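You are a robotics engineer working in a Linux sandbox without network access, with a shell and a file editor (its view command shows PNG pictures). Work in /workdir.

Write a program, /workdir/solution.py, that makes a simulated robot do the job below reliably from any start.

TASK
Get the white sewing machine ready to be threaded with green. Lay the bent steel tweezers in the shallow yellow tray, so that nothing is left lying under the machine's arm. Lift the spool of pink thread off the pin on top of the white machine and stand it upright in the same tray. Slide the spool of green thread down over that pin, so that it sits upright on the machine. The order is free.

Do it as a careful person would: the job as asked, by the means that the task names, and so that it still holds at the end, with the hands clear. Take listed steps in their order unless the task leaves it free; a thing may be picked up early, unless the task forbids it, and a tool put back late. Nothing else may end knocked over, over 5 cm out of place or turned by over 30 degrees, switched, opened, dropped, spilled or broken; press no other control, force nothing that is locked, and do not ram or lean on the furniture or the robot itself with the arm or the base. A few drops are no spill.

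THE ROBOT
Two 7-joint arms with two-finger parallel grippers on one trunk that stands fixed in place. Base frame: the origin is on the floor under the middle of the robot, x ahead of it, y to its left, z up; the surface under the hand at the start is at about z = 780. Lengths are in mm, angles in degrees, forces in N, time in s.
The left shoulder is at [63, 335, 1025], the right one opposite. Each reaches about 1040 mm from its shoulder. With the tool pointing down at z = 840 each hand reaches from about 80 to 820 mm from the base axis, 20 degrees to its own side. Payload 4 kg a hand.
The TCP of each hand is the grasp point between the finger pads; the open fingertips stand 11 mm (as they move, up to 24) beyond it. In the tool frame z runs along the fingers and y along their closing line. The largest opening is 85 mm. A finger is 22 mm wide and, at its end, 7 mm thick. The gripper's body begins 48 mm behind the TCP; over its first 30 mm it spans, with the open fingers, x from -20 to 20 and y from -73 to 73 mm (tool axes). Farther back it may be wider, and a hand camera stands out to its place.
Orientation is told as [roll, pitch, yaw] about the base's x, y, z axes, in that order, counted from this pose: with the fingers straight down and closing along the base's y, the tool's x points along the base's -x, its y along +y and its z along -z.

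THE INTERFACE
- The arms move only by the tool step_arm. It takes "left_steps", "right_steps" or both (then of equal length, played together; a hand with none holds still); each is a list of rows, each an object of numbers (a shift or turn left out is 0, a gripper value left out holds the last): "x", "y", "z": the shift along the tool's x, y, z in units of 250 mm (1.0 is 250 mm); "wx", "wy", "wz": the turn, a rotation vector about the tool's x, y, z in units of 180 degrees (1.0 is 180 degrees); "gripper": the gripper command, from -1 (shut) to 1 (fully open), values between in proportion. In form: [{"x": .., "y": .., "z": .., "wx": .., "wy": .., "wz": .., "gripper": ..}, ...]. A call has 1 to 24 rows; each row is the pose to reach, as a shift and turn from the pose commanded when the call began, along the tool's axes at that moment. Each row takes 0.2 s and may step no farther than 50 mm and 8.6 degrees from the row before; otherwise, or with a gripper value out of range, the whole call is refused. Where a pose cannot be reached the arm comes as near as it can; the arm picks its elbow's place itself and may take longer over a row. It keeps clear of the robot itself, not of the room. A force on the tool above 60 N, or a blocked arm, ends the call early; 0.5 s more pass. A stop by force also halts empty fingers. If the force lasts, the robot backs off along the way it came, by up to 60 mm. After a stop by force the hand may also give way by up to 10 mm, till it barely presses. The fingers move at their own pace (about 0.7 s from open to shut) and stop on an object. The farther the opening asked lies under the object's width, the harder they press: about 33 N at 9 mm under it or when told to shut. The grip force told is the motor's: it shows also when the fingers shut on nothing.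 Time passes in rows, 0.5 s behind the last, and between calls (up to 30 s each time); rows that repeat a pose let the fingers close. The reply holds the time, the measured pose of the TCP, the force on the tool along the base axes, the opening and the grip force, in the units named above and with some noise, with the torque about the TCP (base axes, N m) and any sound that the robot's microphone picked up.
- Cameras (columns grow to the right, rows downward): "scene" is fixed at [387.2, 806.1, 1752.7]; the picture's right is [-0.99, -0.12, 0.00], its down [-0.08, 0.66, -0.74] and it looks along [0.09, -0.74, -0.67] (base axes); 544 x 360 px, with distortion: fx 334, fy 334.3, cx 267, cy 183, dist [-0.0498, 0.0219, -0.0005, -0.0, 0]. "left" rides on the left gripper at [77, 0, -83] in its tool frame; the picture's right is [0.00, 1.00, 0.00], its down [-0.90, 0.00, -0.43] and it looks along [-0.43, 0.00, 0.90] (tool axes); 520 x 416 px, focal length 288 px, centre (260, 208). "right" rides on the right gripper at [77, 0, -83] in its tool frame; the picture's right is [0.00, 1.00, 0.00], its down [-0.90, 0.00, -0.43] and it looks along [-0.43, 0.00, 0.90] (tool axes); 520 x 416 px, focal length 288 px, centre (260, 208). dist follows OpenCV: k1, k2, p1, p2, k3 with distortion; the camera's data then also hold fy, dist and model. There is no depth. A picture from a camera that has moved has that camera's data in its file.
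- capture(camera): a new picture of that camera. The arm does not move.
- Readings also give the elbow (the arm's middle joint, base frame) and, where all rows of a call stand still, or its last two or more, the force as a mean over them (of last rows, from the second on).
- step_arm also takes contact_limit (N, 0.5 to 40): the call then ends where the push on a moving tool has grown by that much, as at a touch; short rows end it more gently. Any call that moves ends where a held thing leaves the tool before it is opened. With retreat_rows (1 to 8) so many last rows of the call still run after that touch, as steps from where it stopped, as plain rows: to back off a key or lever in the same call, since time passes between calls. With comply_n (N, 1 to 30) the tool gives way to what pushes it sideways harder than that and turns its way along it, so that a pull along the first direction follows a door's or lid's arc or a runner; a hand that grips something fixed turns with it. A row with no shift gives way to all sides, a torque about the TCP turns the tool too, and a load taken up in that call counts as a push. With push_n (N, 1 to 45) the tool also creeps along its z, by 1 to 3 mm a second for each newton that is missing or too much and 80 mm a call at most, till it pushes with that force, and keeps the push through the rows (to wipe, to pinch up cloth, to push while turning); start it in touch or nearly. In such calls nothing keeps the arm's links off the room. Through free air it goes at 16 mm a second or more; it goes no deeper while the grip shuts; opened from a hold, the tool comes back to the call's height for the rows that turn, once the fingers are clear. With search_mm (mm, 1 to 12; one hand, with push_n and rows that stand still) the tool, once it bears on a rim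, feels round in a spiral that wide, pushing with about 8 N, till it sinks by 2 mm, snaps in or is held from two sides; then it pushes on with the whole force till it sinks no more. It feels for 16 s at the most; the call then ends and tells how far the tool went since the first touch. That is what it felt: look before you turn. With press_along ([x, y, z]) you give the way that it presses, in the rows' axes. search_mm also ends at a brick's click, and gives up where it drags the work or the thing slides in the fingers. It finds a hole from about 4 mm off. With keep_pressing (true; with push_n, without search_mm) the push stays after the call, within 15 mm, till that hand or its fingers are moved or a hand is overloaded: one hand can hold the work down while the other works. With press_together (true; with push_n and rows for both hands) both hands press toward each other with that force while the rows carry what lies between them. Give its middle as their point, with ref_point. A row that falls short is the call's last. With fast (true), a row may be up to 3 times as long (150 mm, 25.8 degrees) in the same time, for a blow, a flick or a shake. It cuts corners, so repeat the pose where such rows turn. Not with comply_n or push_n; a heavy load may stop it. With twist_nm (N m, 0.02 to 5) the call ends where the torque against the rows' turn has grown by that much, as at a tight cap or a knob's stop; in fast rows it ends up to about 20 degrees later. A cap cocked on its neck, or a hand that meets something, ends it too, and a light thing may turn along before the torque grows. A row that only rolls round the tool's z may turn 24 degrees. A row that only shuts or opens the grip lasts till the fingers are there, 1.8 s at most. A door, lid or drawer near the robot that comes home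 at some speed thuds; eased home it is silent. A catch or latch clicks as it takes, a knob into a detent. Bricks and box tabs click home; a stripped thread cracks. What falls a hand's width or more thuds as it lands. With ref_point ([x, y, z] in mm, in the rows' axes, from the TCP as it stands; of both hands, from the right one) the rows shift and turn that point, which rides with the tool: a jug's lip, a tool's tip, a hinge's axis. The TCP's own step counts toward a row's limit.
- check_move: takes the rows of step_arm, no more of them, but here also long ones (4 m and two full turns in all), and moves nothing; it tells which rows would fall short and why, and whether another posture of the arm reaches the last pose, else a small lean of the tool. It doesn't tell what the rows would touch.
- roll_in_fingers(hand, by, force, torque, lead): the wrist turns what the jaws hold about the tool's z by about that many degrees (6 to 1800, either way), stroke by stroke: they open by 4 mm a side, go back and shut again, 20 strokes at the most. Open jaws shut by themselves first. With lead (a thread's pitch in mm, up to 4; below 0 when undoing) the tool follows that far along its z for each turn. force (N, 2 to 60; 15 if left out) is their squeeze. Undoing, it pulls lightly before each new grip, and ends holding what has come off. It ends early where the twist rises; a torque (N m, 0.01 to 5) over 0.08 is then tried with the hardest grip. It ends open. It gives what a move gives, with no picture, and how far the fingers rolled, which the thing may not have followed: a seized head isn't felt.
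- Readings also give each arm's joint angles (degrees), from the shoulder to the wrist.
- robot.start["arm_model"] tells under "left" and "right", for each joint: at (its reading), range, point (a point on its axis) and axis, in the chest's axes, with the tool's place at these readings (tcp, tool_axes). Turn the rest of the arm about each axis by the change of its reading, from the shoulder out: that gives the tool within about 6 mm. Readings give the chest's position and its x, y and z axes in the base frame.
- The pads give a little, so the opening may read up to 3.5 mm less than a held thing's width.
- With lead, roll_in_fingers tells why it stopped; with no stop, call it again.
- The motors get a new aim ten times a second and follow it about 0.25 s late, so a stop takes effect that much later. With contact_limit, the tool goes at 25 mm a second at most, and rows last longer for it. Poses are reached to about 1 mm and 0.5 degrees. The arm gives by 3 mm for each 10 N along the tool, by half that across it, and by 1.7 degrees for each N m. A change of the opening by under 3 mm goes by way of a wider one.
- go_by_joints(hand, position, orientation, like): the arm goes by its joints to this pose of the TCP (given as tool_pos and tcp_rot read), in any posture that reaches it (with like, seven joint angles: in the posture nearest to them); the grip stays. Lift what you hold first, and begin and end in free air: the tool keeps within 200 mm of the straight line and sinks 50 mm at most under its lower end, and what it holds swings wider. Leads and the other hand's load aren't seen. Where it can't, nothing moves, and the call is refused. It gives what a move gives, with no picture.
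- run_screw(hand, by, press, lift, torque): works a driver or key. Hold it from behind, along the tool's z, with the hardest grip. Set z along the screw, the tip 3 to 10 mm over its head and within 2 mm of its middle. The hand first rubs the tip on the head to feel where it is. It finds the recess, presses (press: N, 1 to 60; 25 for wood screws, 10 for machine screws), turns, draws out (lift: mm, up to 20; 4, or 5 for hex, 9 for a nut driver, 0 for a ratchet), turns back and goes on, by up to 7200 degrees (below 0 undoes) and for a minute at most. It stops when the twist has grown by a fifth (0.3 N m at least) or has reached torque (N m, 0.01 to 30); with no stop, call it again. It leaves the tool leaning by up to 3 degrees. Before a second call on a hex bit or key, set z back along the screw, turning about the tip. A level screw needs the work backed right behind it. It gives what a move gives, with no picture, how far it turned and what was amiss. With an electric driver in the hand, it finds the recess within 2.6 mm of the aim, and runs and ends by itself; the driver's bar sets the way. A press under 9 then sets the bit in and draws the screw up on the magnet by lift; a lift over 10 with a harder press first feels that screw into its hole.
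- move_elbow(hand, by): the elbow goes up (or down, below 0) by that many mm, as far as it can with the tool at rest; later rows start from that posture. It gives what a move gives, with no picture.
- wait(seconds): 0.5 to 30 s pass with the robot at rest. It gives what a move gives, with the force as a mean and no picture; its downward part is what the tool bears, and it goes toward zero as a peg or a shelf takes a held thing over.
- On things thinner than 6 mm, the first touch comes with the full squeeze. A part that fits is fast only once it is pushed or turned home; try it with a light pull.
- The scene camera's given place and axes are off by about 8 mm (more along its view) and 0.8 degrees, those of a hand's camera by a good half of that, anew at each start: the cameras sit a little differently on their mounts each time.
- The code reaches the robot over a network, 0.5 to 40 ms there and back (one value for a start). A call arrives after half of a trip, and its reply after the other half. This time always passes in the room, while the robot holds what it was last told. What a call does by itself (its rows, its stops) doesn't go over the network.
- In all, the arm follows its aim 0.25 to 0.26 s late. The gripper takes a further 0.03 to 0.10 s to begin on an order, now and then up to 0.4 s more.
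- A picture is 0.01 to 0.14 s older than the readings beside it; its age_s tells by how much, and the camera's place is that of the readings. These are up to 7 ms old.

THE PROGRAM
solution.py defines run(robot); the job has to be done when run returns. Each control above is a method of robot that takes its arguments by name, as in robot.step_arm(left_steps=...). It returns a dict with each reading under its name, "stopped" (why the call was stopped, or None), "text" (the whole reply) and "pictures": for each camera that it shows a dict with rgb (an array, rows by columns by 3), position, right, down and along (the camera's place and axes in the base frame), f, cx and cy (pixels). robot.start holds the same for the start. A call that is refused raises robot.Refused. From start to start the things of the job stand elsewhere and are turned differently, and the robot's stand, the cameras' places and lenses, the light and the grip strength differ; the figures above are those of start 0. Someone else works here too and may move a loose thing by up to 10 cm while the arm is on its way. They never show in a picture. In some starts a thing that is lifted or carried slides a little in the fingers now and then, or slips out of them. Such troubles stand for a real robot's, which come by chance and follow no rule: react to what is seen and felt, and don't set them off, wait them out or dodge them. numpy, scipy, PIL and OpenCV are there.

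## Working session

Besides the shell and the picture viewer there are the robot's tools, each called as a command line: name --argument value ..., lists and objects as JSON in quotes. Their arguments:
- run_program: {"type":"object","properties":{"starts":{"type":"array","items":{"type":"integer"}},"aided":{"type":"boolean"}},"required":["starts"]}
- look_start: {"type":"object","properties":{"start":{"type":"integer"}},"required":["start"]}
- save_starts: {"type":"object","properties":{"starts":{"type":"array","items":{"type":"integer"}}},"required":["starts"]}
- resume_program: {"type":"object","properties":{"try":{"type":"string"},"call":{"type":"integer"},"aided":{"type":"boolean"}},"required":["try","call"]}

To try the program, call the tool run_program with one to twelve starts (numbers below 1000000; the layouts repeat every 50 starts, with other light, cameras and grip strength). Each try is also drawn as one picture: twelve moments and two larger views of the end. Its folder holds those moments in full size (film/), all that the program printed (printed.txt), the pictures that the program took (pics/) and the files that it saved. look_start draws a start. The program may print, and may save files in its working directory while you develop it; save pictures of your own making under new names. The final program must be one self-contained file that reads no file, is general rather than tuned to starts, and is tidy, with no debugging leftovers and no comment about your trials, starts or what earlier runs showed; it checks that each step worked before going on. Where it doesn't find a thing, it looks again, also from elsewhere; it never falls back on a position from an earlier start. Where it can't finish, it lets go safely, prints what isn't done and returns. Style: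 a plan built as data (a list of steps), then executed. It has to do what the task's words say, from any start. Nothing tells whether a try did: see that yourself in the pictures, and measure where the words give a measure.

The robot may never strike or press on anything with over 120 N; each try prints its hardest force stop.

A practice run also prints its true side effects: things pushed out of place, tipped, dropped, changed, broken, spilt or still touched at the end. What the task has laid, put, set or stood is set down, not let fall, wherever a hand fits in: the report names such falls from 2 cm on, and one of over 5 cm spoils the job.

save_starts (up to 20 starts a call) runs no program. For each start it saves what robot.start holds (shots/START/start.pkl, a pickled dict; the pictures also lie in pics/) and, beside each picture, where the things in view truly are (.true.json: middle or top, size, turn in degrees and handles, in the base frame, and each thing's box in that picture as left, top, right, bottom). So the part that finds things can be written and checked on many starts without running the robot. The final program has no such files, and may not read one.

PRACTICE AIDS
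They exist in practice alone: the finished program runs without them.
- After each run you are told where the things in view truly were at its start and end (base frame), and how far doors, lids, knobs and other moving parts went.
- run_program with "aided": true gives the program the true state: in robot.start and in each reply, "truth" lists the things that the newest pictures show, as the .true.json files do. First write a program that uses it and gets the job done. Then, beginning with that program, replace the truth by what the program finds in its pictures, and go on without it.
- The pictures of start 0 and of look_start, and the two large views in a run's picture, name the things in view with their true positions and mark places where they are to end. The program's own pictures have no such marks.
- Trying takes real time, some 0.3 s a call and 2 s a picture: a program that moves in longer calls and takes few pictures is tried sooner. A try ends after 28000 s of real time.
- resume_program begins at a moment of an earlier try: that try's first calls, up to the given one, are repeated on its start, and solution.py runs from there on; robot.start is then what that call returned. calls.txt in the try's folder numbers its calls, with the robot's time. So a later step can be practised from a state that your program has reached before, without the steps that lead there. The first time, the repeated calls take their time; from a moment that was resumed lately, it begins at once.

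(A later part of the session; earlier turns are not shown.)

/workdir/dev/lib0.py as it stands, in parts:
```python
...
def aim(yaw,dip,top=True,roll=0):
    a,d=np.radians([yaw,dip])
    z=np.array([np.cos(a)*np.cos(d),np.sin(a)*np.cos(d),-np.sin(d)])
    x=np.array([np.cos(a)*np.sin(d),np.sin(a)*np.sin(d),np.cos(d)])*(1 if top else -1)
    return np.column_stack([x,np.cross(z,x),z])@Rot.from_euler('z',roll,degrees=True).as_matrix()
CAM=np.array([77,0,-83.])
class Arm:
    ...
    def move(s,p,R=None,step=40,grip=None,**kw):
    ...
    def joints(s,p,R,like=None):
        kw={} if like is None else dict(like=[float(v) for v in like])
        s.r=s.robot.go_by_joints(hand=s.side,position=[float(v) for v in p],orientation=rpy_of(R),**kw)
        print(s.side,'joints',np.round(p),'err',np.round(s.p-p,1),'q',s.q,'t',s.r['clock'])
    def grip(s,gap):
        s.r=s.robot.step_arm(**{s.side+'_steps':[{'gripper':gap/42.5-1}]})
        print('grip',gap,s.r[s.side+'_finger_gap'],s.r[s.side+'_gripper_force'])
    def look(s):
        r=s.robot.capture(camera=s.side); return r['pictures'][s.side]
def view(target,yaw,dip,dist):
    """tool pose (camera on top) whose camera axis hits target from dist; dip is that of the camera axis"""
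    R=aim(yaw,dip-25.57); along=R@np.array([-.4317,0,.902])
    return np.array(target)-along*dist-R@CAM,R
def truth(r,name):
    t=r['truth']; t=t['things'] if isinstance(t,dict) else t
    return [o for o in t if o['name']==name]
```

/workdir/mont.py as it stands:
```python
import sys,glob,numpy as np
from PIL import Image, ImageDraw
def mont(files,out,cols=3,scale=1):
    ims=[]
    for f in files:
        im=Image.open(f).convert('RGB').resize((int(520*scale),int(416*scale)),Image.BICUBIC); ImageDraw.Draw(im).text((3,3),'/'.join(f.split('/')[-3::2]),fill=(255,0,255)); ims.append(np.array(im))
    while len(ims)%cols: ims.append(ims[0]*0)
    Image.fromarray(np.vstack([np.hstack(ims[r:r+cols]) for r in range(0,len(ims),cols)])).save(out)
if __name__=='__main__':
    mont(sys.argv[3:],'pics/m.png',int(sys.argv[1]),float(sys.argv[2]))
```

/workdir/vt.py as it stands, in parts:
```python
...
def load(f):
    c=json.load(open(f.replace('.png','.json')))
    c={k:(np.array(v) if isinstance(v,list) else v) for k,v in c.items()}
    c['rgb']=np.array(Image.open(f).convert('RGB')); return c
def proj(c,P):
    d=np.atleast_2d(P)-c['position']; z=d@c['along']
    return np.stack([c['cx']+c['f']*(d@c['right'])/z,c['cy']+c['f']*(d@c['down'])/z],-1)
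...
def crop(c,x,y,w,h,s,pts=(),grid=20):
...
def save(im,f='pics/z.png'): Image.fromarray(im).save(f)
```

View /workdir/pics/z.png

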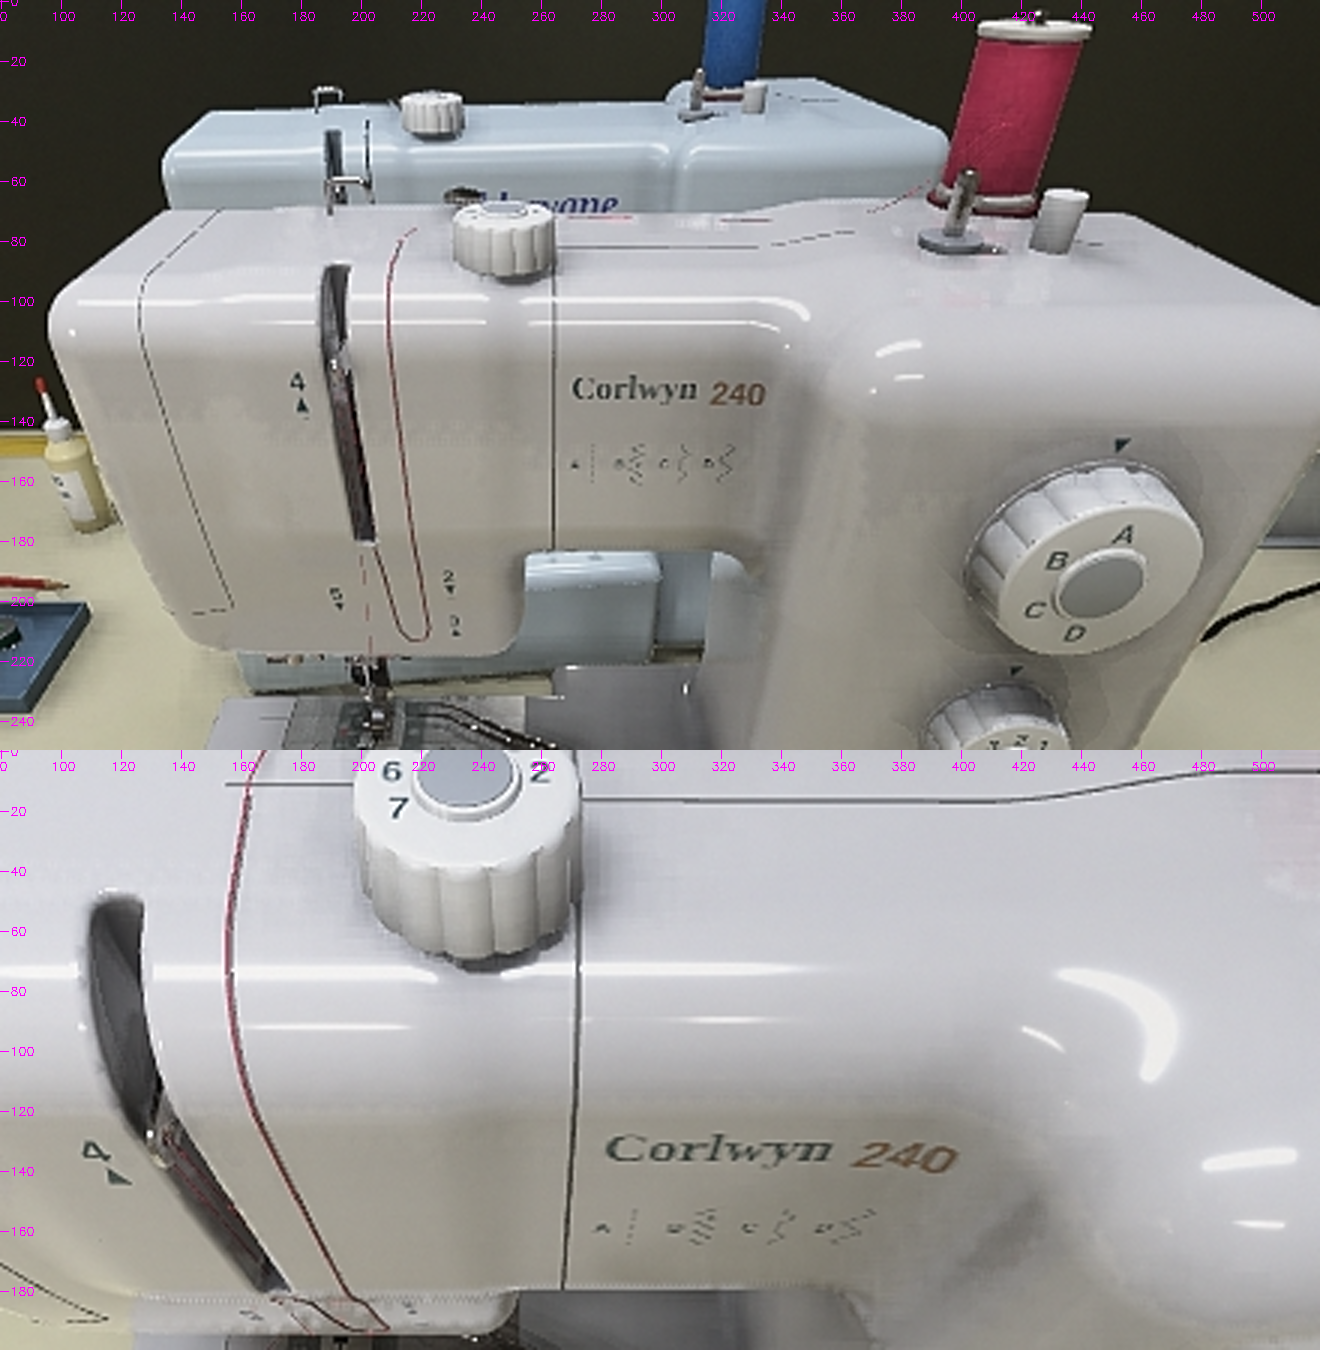

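```bash
cd /workdir
cat > dev/kin.py <<'E'
def turn(axis, angle):
    """Rotation matrices about one unit axis by many angles (radians)."""
    k = np.cross(np.eye(3), axis)
    s, c = np.sin(angle)[:, None, None], np.cos(angle)[:, None, None]
    return np.eye(3) + s * k + (1 - c) * (k @ k)


class Kinematics:
    def __init__(self, start, side):
        model = start["arm_model"][side]
        chest = np.array(start["chest position"])
        self.at = np.array(model["at"])
        self.low, self.high = np.array(model["range"]).T
        self.axis = np.array(model["axis"])
        self.axis /= np.linalg.norm(self.axis, axis=1, keepdims=True)
        self.point = np.array(model["point"]) + chest
        self.tcp = np.array(model["tcp"]) + chest
        self.tool = Rot.from_matrix(np.array(model["tool_axes"]).T).as_matrix()

    def forward(self, q):
        q = np.atleast_2d(q)
        rot, shift = np.tile(np.eye(3), (len(q), 1, 1)), np.zeros((len(q), 3))
        points, axes = [], []
        for j in range(7):
            points.append(rot @ self.point[j] + shift)
            axes.append(rot @ self.axis[j])
            rot = rot @ turn(self.axis[j], np.radians(q[:, j] - self.at[j]))
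            shift = points[-1] - rot @ self.point[j]
        return rot @ self.tcp + shift, rot @ self.tool, np.stack(points, 1), np.stack(axes, 1)

    def solve(self, pos, rot, seeds, rounds=40):
        q = np.array(seeds, float)
        for _ in range(rounds + 1):
            p, r, points, axes = self.forward(q)
            error = np.hstack([(pos - p) / 300, Rot.from_matrix(rot @ r.transpose(0, 2, 1)).as_rotvec()])
            jac = np.concatenate([np.cross(axes, p[:, None] - points) / 300, axes], 2)
            step = (jac @ np.linalg.solve(jac.transpose(0, 2, 1) @ jac + 2e-3 * np.eye(6), error[..., None]))[..., 0]
            step /= np.maximum(1, np.abs(step).max(1, keepdims=True) / 0.4)
            q = np.clip(q + np.degrees(step), self.low + 1, self.high - 1)
        return q, np.linalg.norm(error, axis=1) < 0.004
E
cat > t1.py <<'E'
exec(open('dev/lib0.py').read()); exec(open('dev/kin.py').read())
import time
np.set_printoptions(precision=0,suppress=True,linewidth=150)
s=pickle.load(open('shots/6/start.pkl','rb'))
K=Kinematics(s,'right')
print(K.forward([-136.8,-58.6,-80,125,-132,98.6,103.2])[0],K.forward([-95.1,-60.9,-70.9,110.3,-82.4,58.,38.6])[0])
rng=np.random.default_rng(0)
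def sol(p,R,n=6):
    q,ok=K.solve(np.array(p,float),R,rng.uniform(K.low,K.high,(300,7))*0.8)
    q=q[ok]; P=K.forward(q)[2]
    m=np.minimum(q-K.low,K.high-q).min(1)
    good=(q[:,1]>-20)&(np.abs(q[:,2])<100)&(np.abs(q[:,4])<110)&(m>8)
    print(p,ok.sum(),good.sum())
    o=np.argsort(np.abs(q[:,2])+np.abs(q[:,4]))
    for i in [i for i in o if good[i]][:n]: print('   ',q[i],P[i,3])
t=time.time()
sol([668,-226,865],aim(18,40),2);sol([818,-76,865],aim(18,40),2);sol([968,-25,865],aim(18,38),2)
sol([702,-355,1097],aim(0,28),2);sol([852,-205,1097],aim(10,28),2);sol([1002,-155,1152],aim(11,24),2)
sol([370,30,808],aim(80,28),2);sol([520,230,808],aim(50,28),2);sol([203,87,808],aim(100,28),2);sol([259,-213,808],aim(120,28),2);sol([259,-213,808],aim(-40,28),2)
print(time.time()-t)
E
python3 t1.py
```

```text
[[ 646. -277. 1100.]] [[ 571. -124. 1032.]]
[668, -226, 865] 199 73
    [ -9.  41. -20. 118.   3. -26.  15.] [ 328. -381. 1345.]
    [ -9.  41. -19. 118.   3. -26.  15.] [ 328. -380. 1345.]
[818, -76, 865] 184 89
    [19. 53.  1. 81. -0. -3. -1.] [ 378. -226. 1280.]
    [19. 53.  1. 81. -3. -3.  2.] [ 378. -227. 1280.]
[968, -25, 865] 175 78
    [18. 76. -1. 27.  3. 25. -2.] [ 449. -206. 1127.]
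    [20. 76.  6. 28. -8. 25.  2.] [ 445. -196. 1128.]
[702, -355, 1097] 195 73
    [-13.  17. -11. 110.   3.  -8.   1.] [ 175. -363. 1428.]
    [-13.  17. -11. 110.   3.  -8.   1.] [ 175. -363. 1428.]
[852, -205, 1097] 174 104
    [ 7. 35. -3. 79. -1.  4.  3.] [ 301. -308. 1369.]
    [ 7. 35. -3. 79. -2.  4.  4.] [ 301. -307. 1369.]
[1002, -155, 1152] 173 83
    [10. 60. -0. 22. -1. 32.  1.] [ 419. -271. 1236.]
    [10. 60. -3. 22.  2. 32.  0.] [ 420. -274. 1236.]
[370, 30, 808] 183 29
    [-24.  85. -62. 136.   0. -31.  92.] [ 439. -507. 1070.]
    [ 11.  57. -11. 137.  54. -61.  18.] [ 408. -270. 1254.]
[520, 230, 808] 155 72
    [ 51.  57.   0. 105.  -1. -44.   0.] [ 287.  -59. 1252.]
    [ 51.  57.   1. 105.  -1. -44.  -0.] [ 286.  -58. 1252.]
[203, 87, 808] 116 0
[259, -213, 808] 203 36
    [-32.  57. -16. 123. -30.  56. 166.] [ 355. -519. 1257.]
    [-52.  68. -46. 122.  -1.  48. 131.] [ 297. -640. 1183.]
[259, -213, 808] 176 23
    [ 126.   67.   46.  136.    9.   32. -135.] [-160.  -10. 1186.]
    [ 124.   66.   44.  135.   13.   32. -139.] [-149.   -7. 1195.]
1.9196393489837646
```

```bash
cd /workdir; cat > dev/go0.py <<'E'
rng=np.random.default_rng(0)
def go(A,K,p,R):
    seeds=np.vstack([A.q,A.q+rng.normal(0,40,(60,7))])
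    q,ok=K.solve(np.array(p,float),R,seeds); q=q[ok]
    P=K.forward(q)[2]
    cost=np.abs(q-A.q).sum(1)*0.2+np.abs(q[:,2])+np.abs(q[:,4])*0.5-P[:,3,2]*0.1
    q=q[np.argmin(cost)]; print('want',np.round(q))
    A.joints(p,R,q)
E
cat > dev/e2.py <<'E'
def run(robot):
    s=robot.start
    pin=np.array(truth(s,'front machine spool pin')[0]['top'])
    R=Arm(robot,'right'); L=Arm(robot,'left'); KR=Kinematics(s,'right'); KL=Kinematics(s,'left')
    go(L,KL,[450,350,1250],aim(-30,50))
    go(R,KR,[600,-130,1150],aim(0,20))
    go(L,KL,*view([520,-130,1180],-75,26,330))
    L.look()
    R.move(R.p,aim(0,20,roll=90)); L.look()
    R.grip(30);L.look()
    R.grip(0);L.look();R.look()
    R.grip(30)
    go(L,KL,[400,450,1250],aim(-10,50))
    tw=pin+[-34,130,-206]
    for tgt,yaw,dip,dist in [(tw,10,45,260),(tw,5,42,190),(tw,-20,45,220),(tw,20,55,200),(tw,0,55,170),(tw+[0,0,100],0,30,330),(pin+[0,0,20],0,50,220),(pin+[0,0,20],20,55,160)]:
        p,Ro=view(tgt,yaw,dip,dist); go(R,KR,p,Ro); R.look()
E
cat dev/lib0.py dev/kin.py dev/go0.py dev/e2.py > solution.py
python3 - <<'E'
exec(open('dev/lib0.py').read())
pin=np.array([0,0,1071.]);tw=pin+[-34,130,-206]
for tgt,yaw,dip,dist in [(tw,10,45,260),(tw,5,42,190),(tw,-20,45,220),(tw,20,55,200),(tw,0,55,170),(tw+[0,0,100],0,30,330),(pin+[0,0,20],0,50,220),(pin+[0,0,20],20,55,160)]:
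    p,R=view(tgt,yaw,dip,dist); print(np.round(p),np.round(p+R@CAM),np.round(p+R@[-62,0,-95]))
E
```

```text
[-163.  107.  949.] [-215.   98. 1049.] [-272.   88.  922.]
[-117.  123.  895.] [-175.  118.  992.] [-225.  113.  862.]
[-131.  165.  920.] [-180.  183. 1021.] [-234.  203.  893.]
[-109.  103.  921.] [-142.   91. 1029.] [-216.   64.  914.]
[-97. 130. 896.] [-131.  130. 1004.] [-210.  130.  889.]
[-243.  130. 1047.] [-320.  130. 1130.] [-342.  130.  992.]
[ -98.    0. 1155.] [-141.    0. 1260.] [-210.    0. 1138.]
[ -54.  -20. 1114.] [ -86.  -31. 1222.] [-160.  -58. 1107.]
```

run_program --starts '[1]' --aided true

```text
start 1: the program ran to its end; ended at 56 s after 29 calls; force stops 0; side effects: none; picture: runs/004_start1/film.png
truly, at the start (base frame, mm): bent tweezers middle [768.0, -26.0, 865.0], turned 62.0 degrees; empty parts tray top [470.0, 230.0, 782.0], turned -90.0 degrees; thread spool middle [802.0, -155.0, 1093.0], turned 96.0 degrees; thread spool middle [386.0, 22.0, 801.0], turned -5.0 degrees; front machine spool pin top [802.0, -155.0, 1071.0], turned -90.0 degrees; front machine stitch dial middle [696.0, -158.0, 1010.0], turned to 0.0 degrees (shut 0.0, open 180.0); front machine bobbin winder middle [756.0, -128.0, 1076.0], slid to 0.0 (shut 0.0, open 10.0)
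truly, at the end (base frame, mm): empty parts tray top [470.0, 230.0, 782.0], turned -90.0 degrees; thread spool middle [803.0, -155.0, 1093.0], turned 83.0 degrees; front machine spool pin top [802.0, -155.0, 1071.0], turned -90.0 degrees; front machine bobbin winder middle [756.0, -128.0, 1076.0], slid to 0.0 (shut 0.0, open 10.0); front machine stitch dial middle [696.0, -158.0, 1010.0], turned to 0.0 degrees (shut 0.0, open 180.0); thread from the spool middle [780.0, -67.0, 1071.0]; front machine handwheel middle [766.0, -228.0, 1000.0], turned to 0.0 degrees (shut 0.0, open 360.0); front machine tension dial middle [758.0, -12.0, 1073.0], turned to 80.0 degrees (shut 0.0, open 200.0); front machine stitch length dial middle [696.0, -158.0, 944.0], turned to 40.0 degrees (shut 0.0, open 120.0); rear machine stitch dial middle [923.0, -149.0, 1008.0], turned to 0.0 degrees (shut 0.0, open 180.0); sewing machine middle [757.0, -52.0, 949.0], turned -90.0 degrees; front machine reverse lever middle [695.0, -158.0, 890.0], slid to -0.0 (shut 0.0, open 13.0); rear machine bobbin winder middle [960.0, -91.0, 1073.0], slid to 0.0 (shut 0.0, open 10.0); rear machine stitch length dial middle [921.0, -125.0, 930.0], turned to 40.0 degrees (shut 0.0, open 120.0); thread spool middle [1008.0, -113.0, 1093.0], turned 65.0 degrees; tweezers leg middle [758.0, -36.0, 865.0], turned to -0.0 degrees (shut 0.0, open 3.0)
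truly, parts that move: front machine stitch dial turns from 0 (shut) to 180 (open) degrees: 0 at the start, 0 to 0 on the way, 0 at the end; front machine bobbin winder slides from 0 (shut) to 10 (open) mm: 0 at the start, 0 to 0 on the way, 0 at the end; front machine tension dial turns from 0 (shut) to 200 (open) degrees: 80 at the start, 80 to 80 on the way, 80 at the end; front machine stitch length dial turns from 0 (shut) to 120 (open) degrees: 40 at the start, 40 to 40 on the way, 40 at the end; front machine take-up lever slides from 0 (shut) to 46 (open) mm: 0 at the start, 0 to 0 on the way, 0 at the end; front machine handwheel turns from 0 (shut) to 360 (open) degrees: -0 at the start, -0 to -0 on the way, 0 at the end; front machine reverse lever slides from 0 (shut) to 13 (open) mm: -0 at the start, -0 to -0 on the way, -0 at the end; tweezers leg turns from 0 (shut) to 3 (open) degrees: -0 at the start, -0 to -0 on the way, -0 at the end
want [-27.  -9.   1.  90. -34.  77.  60.]
left joints [ 450  350 1250] err [-0.2  0.6  0.2] q [-25.9  -8.8   2.5  90.4 -33.6  77.   59.9] t 5.6
want [ 40.   9.   2. 117. -75. -37.  56.]
right joints [ 600 -130 1150] err [ 0.  -0.2  0.1] q [ 38.4   8.8   0.  117.3 -74.6 -37.   55.9] t 14.1
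want [ -8.  10.   0. 117. -94.  84. 127.]
left joints [ 465.   77. 1247.] err [-0.5 -0.7  0.4] q [ -8.9  10.6  -0.9 116.4 -93.6  84.3 127.1] t 18.4
right move [ 600. -130. 1150.] err [ 0.4  0.2 -0.3] 0.4 q [ 35.    9.2  -4.3 116.7 -75.8 -38.4 -33. ] F [0.1, -0.3, 0.0] t 21.5
grip 30 29.6 0.0
grip 0 0.0 36.2
grip 30 30.1 0.0
want [-49. -14.  -1.  94. -34.  78.  58.]
left joints [ 400  450 1250] err [-0.3  0.5  0.2] q [-47.4 -13.6   0.2  93.9 -33.8  77.7  58.4] t 29.6
want [ 34.  40.  -6. 121. -35. -56.  15.]
right joints [639. -48. 949.] err [ 0.2 -0.1 -0.2] q [ 35.6  39.9  -3.8 121.  -34.4 -55.4  13.5] t 32.8
want [ 39.  52.   0. 110. -39. -59.  11.]
right joints [685. -32. 895.] err [-0.3  0.4 -0. ] q [ 40.   52.3   0.9 110.4 -38.7 -59.4  10.5] t 34.3
want [ 53.  56.   0.  83. -90. -64.  44.]
right joints [671.  10. 920.] err [-0.2 -0.2 -0.7] q [ 52.8  56.    0.5  83.4 -90.2 -63.9  43.9] t 37.8
want [ 26.  40.   0. 111.  -9. -32.   5.]
right joints [693. -52. 921.] err [ 0.3  0.3 -0.5] q [ 25.7  40.   -0.4 111.1 -10.4 -32.2   6. ] t 42.8
want [ 39.  47.  -0.  99. -62. -39.  34.]
right joints [705. -25. 896.] err [ 0.   0.5 -0.5] q [ 40.   47.3   1.6  98.8 -62.6 -37.3  34.1] t 46.3
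want [ 58.  36.   0. 123. -61. -75.  18.]
right joints [ 559.  -25. 1047.] err [-0.3  0.5  0.2] q [ 59.5  35.9   2.2 123.1 -61.3 -73.6  17.6] t 49.0
want [ 27.  17.   2. 100. -89. -23.  77.]
right joints [ 704. -155. 1155.] err [-0.4 -0.4  0.1] q [ 27.9  16.9   2.9 100.3 -89.8 -22.3  78. ] t 52.9
want [  8.  23.   0.  95. -79.  11.  85.]
right joints [ 748. -175. 1114.] err [-0.2 -0.1 -0. ] q [  8.7  22.5   0.7  95.5 -79.9  10.5  85.6] t 55.5
```

```bash
cd /workdir; ls runs/004_start1/pics/*.png | tr '\n' ' '; python3 mont.py 4 0.9 $(ls runs/004_start1/pics/*.png | grep -v 000_ | head -12)
```

```text
runs/004_start1/pics/000_left.png runs/004_start1/pics/000_right.png runs/004_start1/pics/000_scene.png runs/004_start1/pics/006_left.png runs/004_start1/pics/009_left.png runs/004_start1/pics/011_left.png runs/004_start1/pics/013_left.png runs/004_start1/pics/014_right.png runs/004_start1/pics/019_right.png runs/004_start1/pics/021_right.png runs/004_start1/pics/024_right.png runs/004_start1/pics/026_right.png runs/004_start1/pics/029_right.png runs/004_start1/pics/032_right.png runs/004_start1/pics/034_right.png runs/004_start1/pics/037_right.png 
```

View /workdir/pics/m.png

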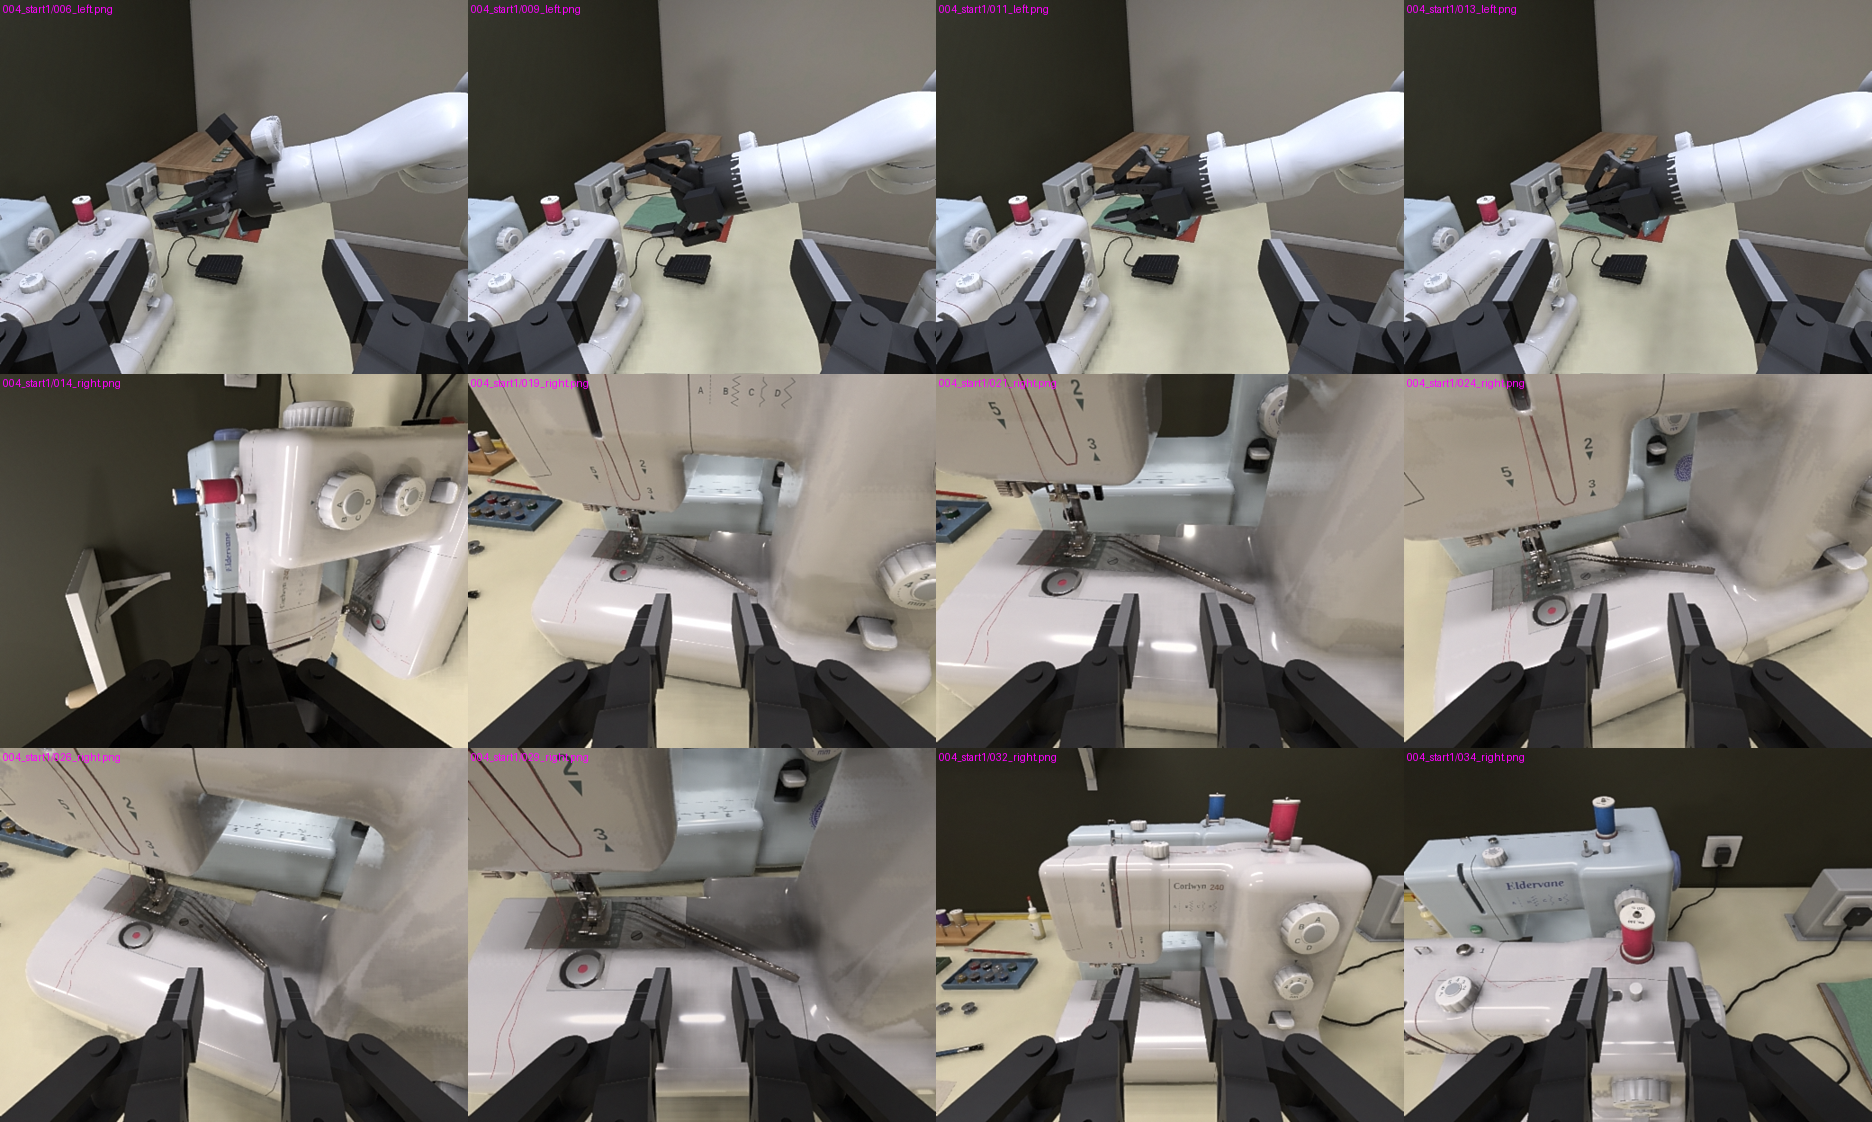

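```bash
cd /workdir; python3 - <<'E'
from vt import *
exec(open('dev/lib0.py').read())
np.set_printoptions(precision=1,suppress=True)
d='runs/004_start1/pics/'
p=np.array([600,-130,1150.])
def gridded(f,R,plane):
    c=load(d+f); x,y,s=160,110,4
    im=crop(c,x,y,200,170,s,grid=0); im=(255*(im/255.)**0.5).astype(np.uint8)
    for a in range(-80,101,20):
        for z in range(-200,41,20):
            u,v=proj(c,p+R@([a,0,z] if plane=='x' else [0,a,z]))[0]
            cv2.circle(im,(int((u-x+.5)*s),int((v-y+.5)*s)),2,(255,0,0) if a==0 or z%100==0 else (0,255,0),-1)
    return im
A=gridded('006_left.png',aim(0,20),'x');B=gridded('011_left.png',aim(0,20,roll=90),'y')
C=crop(load(d+'029_right.png'),160,150,220,130,4)[:,:800];D=crop(load(d+'037_right.png'),160,130,200,130,4)
C=crop(load(d+'029_right.png'),170,150,200,130,4)
save(np.vstack([np.hstack([A,B]),np.hstack([C,D])]))
E
```

```text
(no output)
```

View /workdir/pics/z.png

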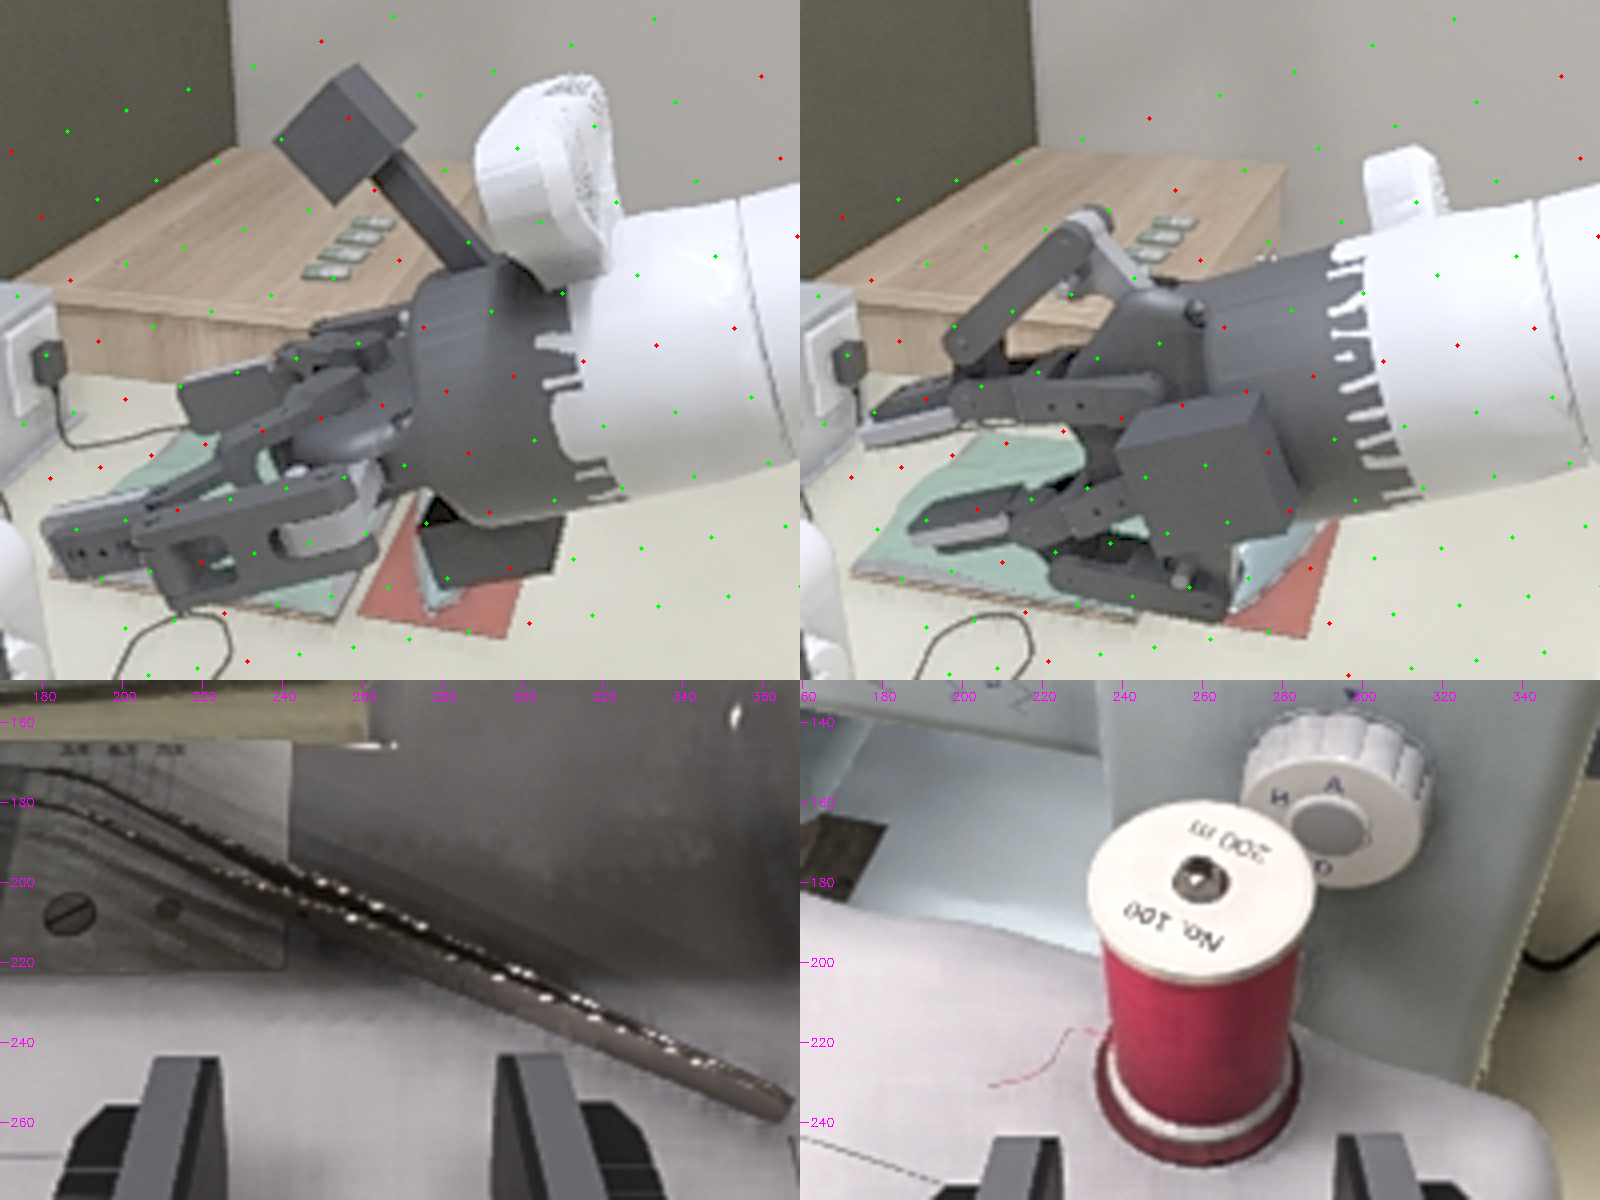

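```bash
cd /workdir
cat > t2.py <<'E'
exec(open('dev/lib0.py').read())
np.set_printoptions(precision=1,suppress=True,linewidth=150)
def tip(g): return np.sqrt(57.5**2-(g/2-5.5)**2)-33
def hand(g):
    P=[];t=tip(g)
    def box(x,y,z,n=3):
        for a in np.linspace(*x,n):
            for b in np.linspace(*y,n):
                for c in np.linspace(*z,n): P.append([a,b,c])
    for s in(1,-1):
        box((-11,11),(s*g/2,s*(g/2+7)),(t,t-37))
        for f in np.linspace(0,1,7):
            for x in(-13.5,0,13.5): P.append([x,s*((g/2+32)*(1-f)+68*f),(t-51)*(1-f)-78*f])
        box((-13.5,13.5),(s*30,s*62),(-80,-90)); box((-20,20),(s*13,s*(g/2+14)),(t-44,-80))
    box((-35,-63),(-17,17),(-77,-120)); box((40,85),(-45,45),(-135,-165),5)
    c=np.array([82,0,-97.]);al=np.array([-.43,0,.9]);dn=np.array([-.9,0,-.43])
    for a in(-14,14):
        for b in(-14,14):
            for d in(-14,14): P.append(c+a*al+b*dn+[0,d,0])
    for z in np.arange(-95,-300,-15):
        for a in np.arange(0,6.28,.4): P.append([np.cos(a)*(42 if z>-140 else 47),np.sin(a)*(42 if z>-140 else 47),z])
    return np.array(P)
def sd(P,lo,hi,r):
    lo=np.array(lo)+r;hi=np.array(hi)-r;d=np.maximum(lo-P,P-hi)
    return np.linalg.norm(np.maximum(d,0),axis=-1)+np.minimum(d.max(-1),0)-r
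B=dict(pillar=([-96,-62,800],[30,58,1069],16),arm=([-63,0,985],[15,270,1063],8),head=([-56,138,935],[15,270,1063],8),foot=([-32,186,850],[5,215,950],2),dial=([-118,-30,880],[-80,25,1040],10))
def clear(P): 
    d={k:sd(P,*b).min() for k,b in B.items()}; k=min(d,key=d.get); return d[k],k
h0=np.array([-63,71,859.]);a=np.array([.47,.883,0])
if __name__=='__main__':
  for tau in(0,8,15,22,30):
    for mis in(0,15,30,40,50,60):
        best=(-99,)
        g=12+16*np.tan(np.radians(mis))+8/np.cos(np.radians(mis));H=hand(g);t=tip(g)
        for top in(1,0):
          for dip in list(range(20,91,5))+[100,110,120]:
            for s in range(10,91,8):
                R=aim(62-mis,dip,top);f=np.array([np.cos(np.radians(62-mis)),np.sin(np.radians(62-mis)),0])
                R=Rot.from_rotvec(f*np.radians(-tau)).as_matrix()@R
                P=H@R.T; tips=P[:len(P)][np.abs(H[:,2]-t)<.01]; low=tips[tips[:,2]<tips[:,2].min()+g*np.sin(np.radians(tau))+7*np.sin(np.radians(tau))+.5]
                o=low.mean(0);o[2]=tips[:,2].min()
                P=P-o+h0+s*a
                c,k=clear(P); under=P[(H[:,2]<-60)&(P[:,0]>-125),2]
                if len(under) and under.min()-859<c: c,k=under.min()-859,'bed'
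                if c>best[0]: best=(round(c,1),k,top,dip,s)
        print(tau,mis,round(g),best)
E
python3 t2.py
```

```text
0 0 20 (np.float64(-33.4), 'arm', 0, 110, 18)
0 15 25 (np.float64(-23.0), 'pillar', 0, 30, 90)
0 30 30 (np.float64(-9.2), 'arm', 0, 40, 90)
0 40 36 (np.float64(-2.2), 'pillar', 0, 35, 90)
0 50 44 (np.float64(6.2), 'pillar', 0, 20, 82)
0 60 56 (np.float64(13.3), 'pillar', 1, 20, 74)
8 0 20 (np.float64(-31.2), 'arm', 1, 80, 10)
8 15 25 (np.float64(-16.7), 'arm', 0, 45, 90)
8 30 30 (np.float64(-4.6), 'arm', 0, 40, 90)
8 40 36 (np.float64(1.1), 'pillar', 0, 35, 90)
8 50 44 (np.float64(8.9), 'foot', 0, 20, 90)
8 60 56 (np.float64(12.2), 'pillar', 0, 30, 74)
15 0 20 (np.float64(-22.2), 'arm', 0, 90, 10)
15 15 25 (np.float64(-13.5), 'arm', 1, 35, 90)
15 30 30 (np.float64(-5.2), 'pillar', 0, 40, 90)
15 40 36 (np.float64(-1.8), 'arm', 0, 40, 90)
15 50 44 (np.float64(6.9), 'pillar', 0, 30, 90)
15 60 56 (np.float64(13.4), 'pillar', 0, 25, 90)
22 0 20 (np.float64(-10.1), 'dial', 0, 90, 10)
22 15 25 (np.float64(-5.5), 'dial', 0, 50, 74)
22 30 30 (np.float64(-1.1), 'arm', 0, 40, 90)
22 40 36 (np.float64(5.0), 'arm', 0, 35, 90)
22 50 44 (np.float64(12.0), 'pillar', 0, 30, 90)
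22 60 56 (np.float64(15.2), 'pillar', 0, 25, 90)
30 0 20 (np.float64(-8.8), 'arm', 1, 55, 90)
30 15 25 (np.float64(1.0), 'arm', 0, 45, 82)
30 30 30 (np.float64(6.7), 'arm', 0, 40, 90)
30 40 36 (np.float64(12.2), 'arm', 0, 35, 90)
30 50 44 (np.float64(15.1), 'head', 0, 30, 90)
30 60 56 (np.float64(16.3), 'arm', 0, 30, 82)
```

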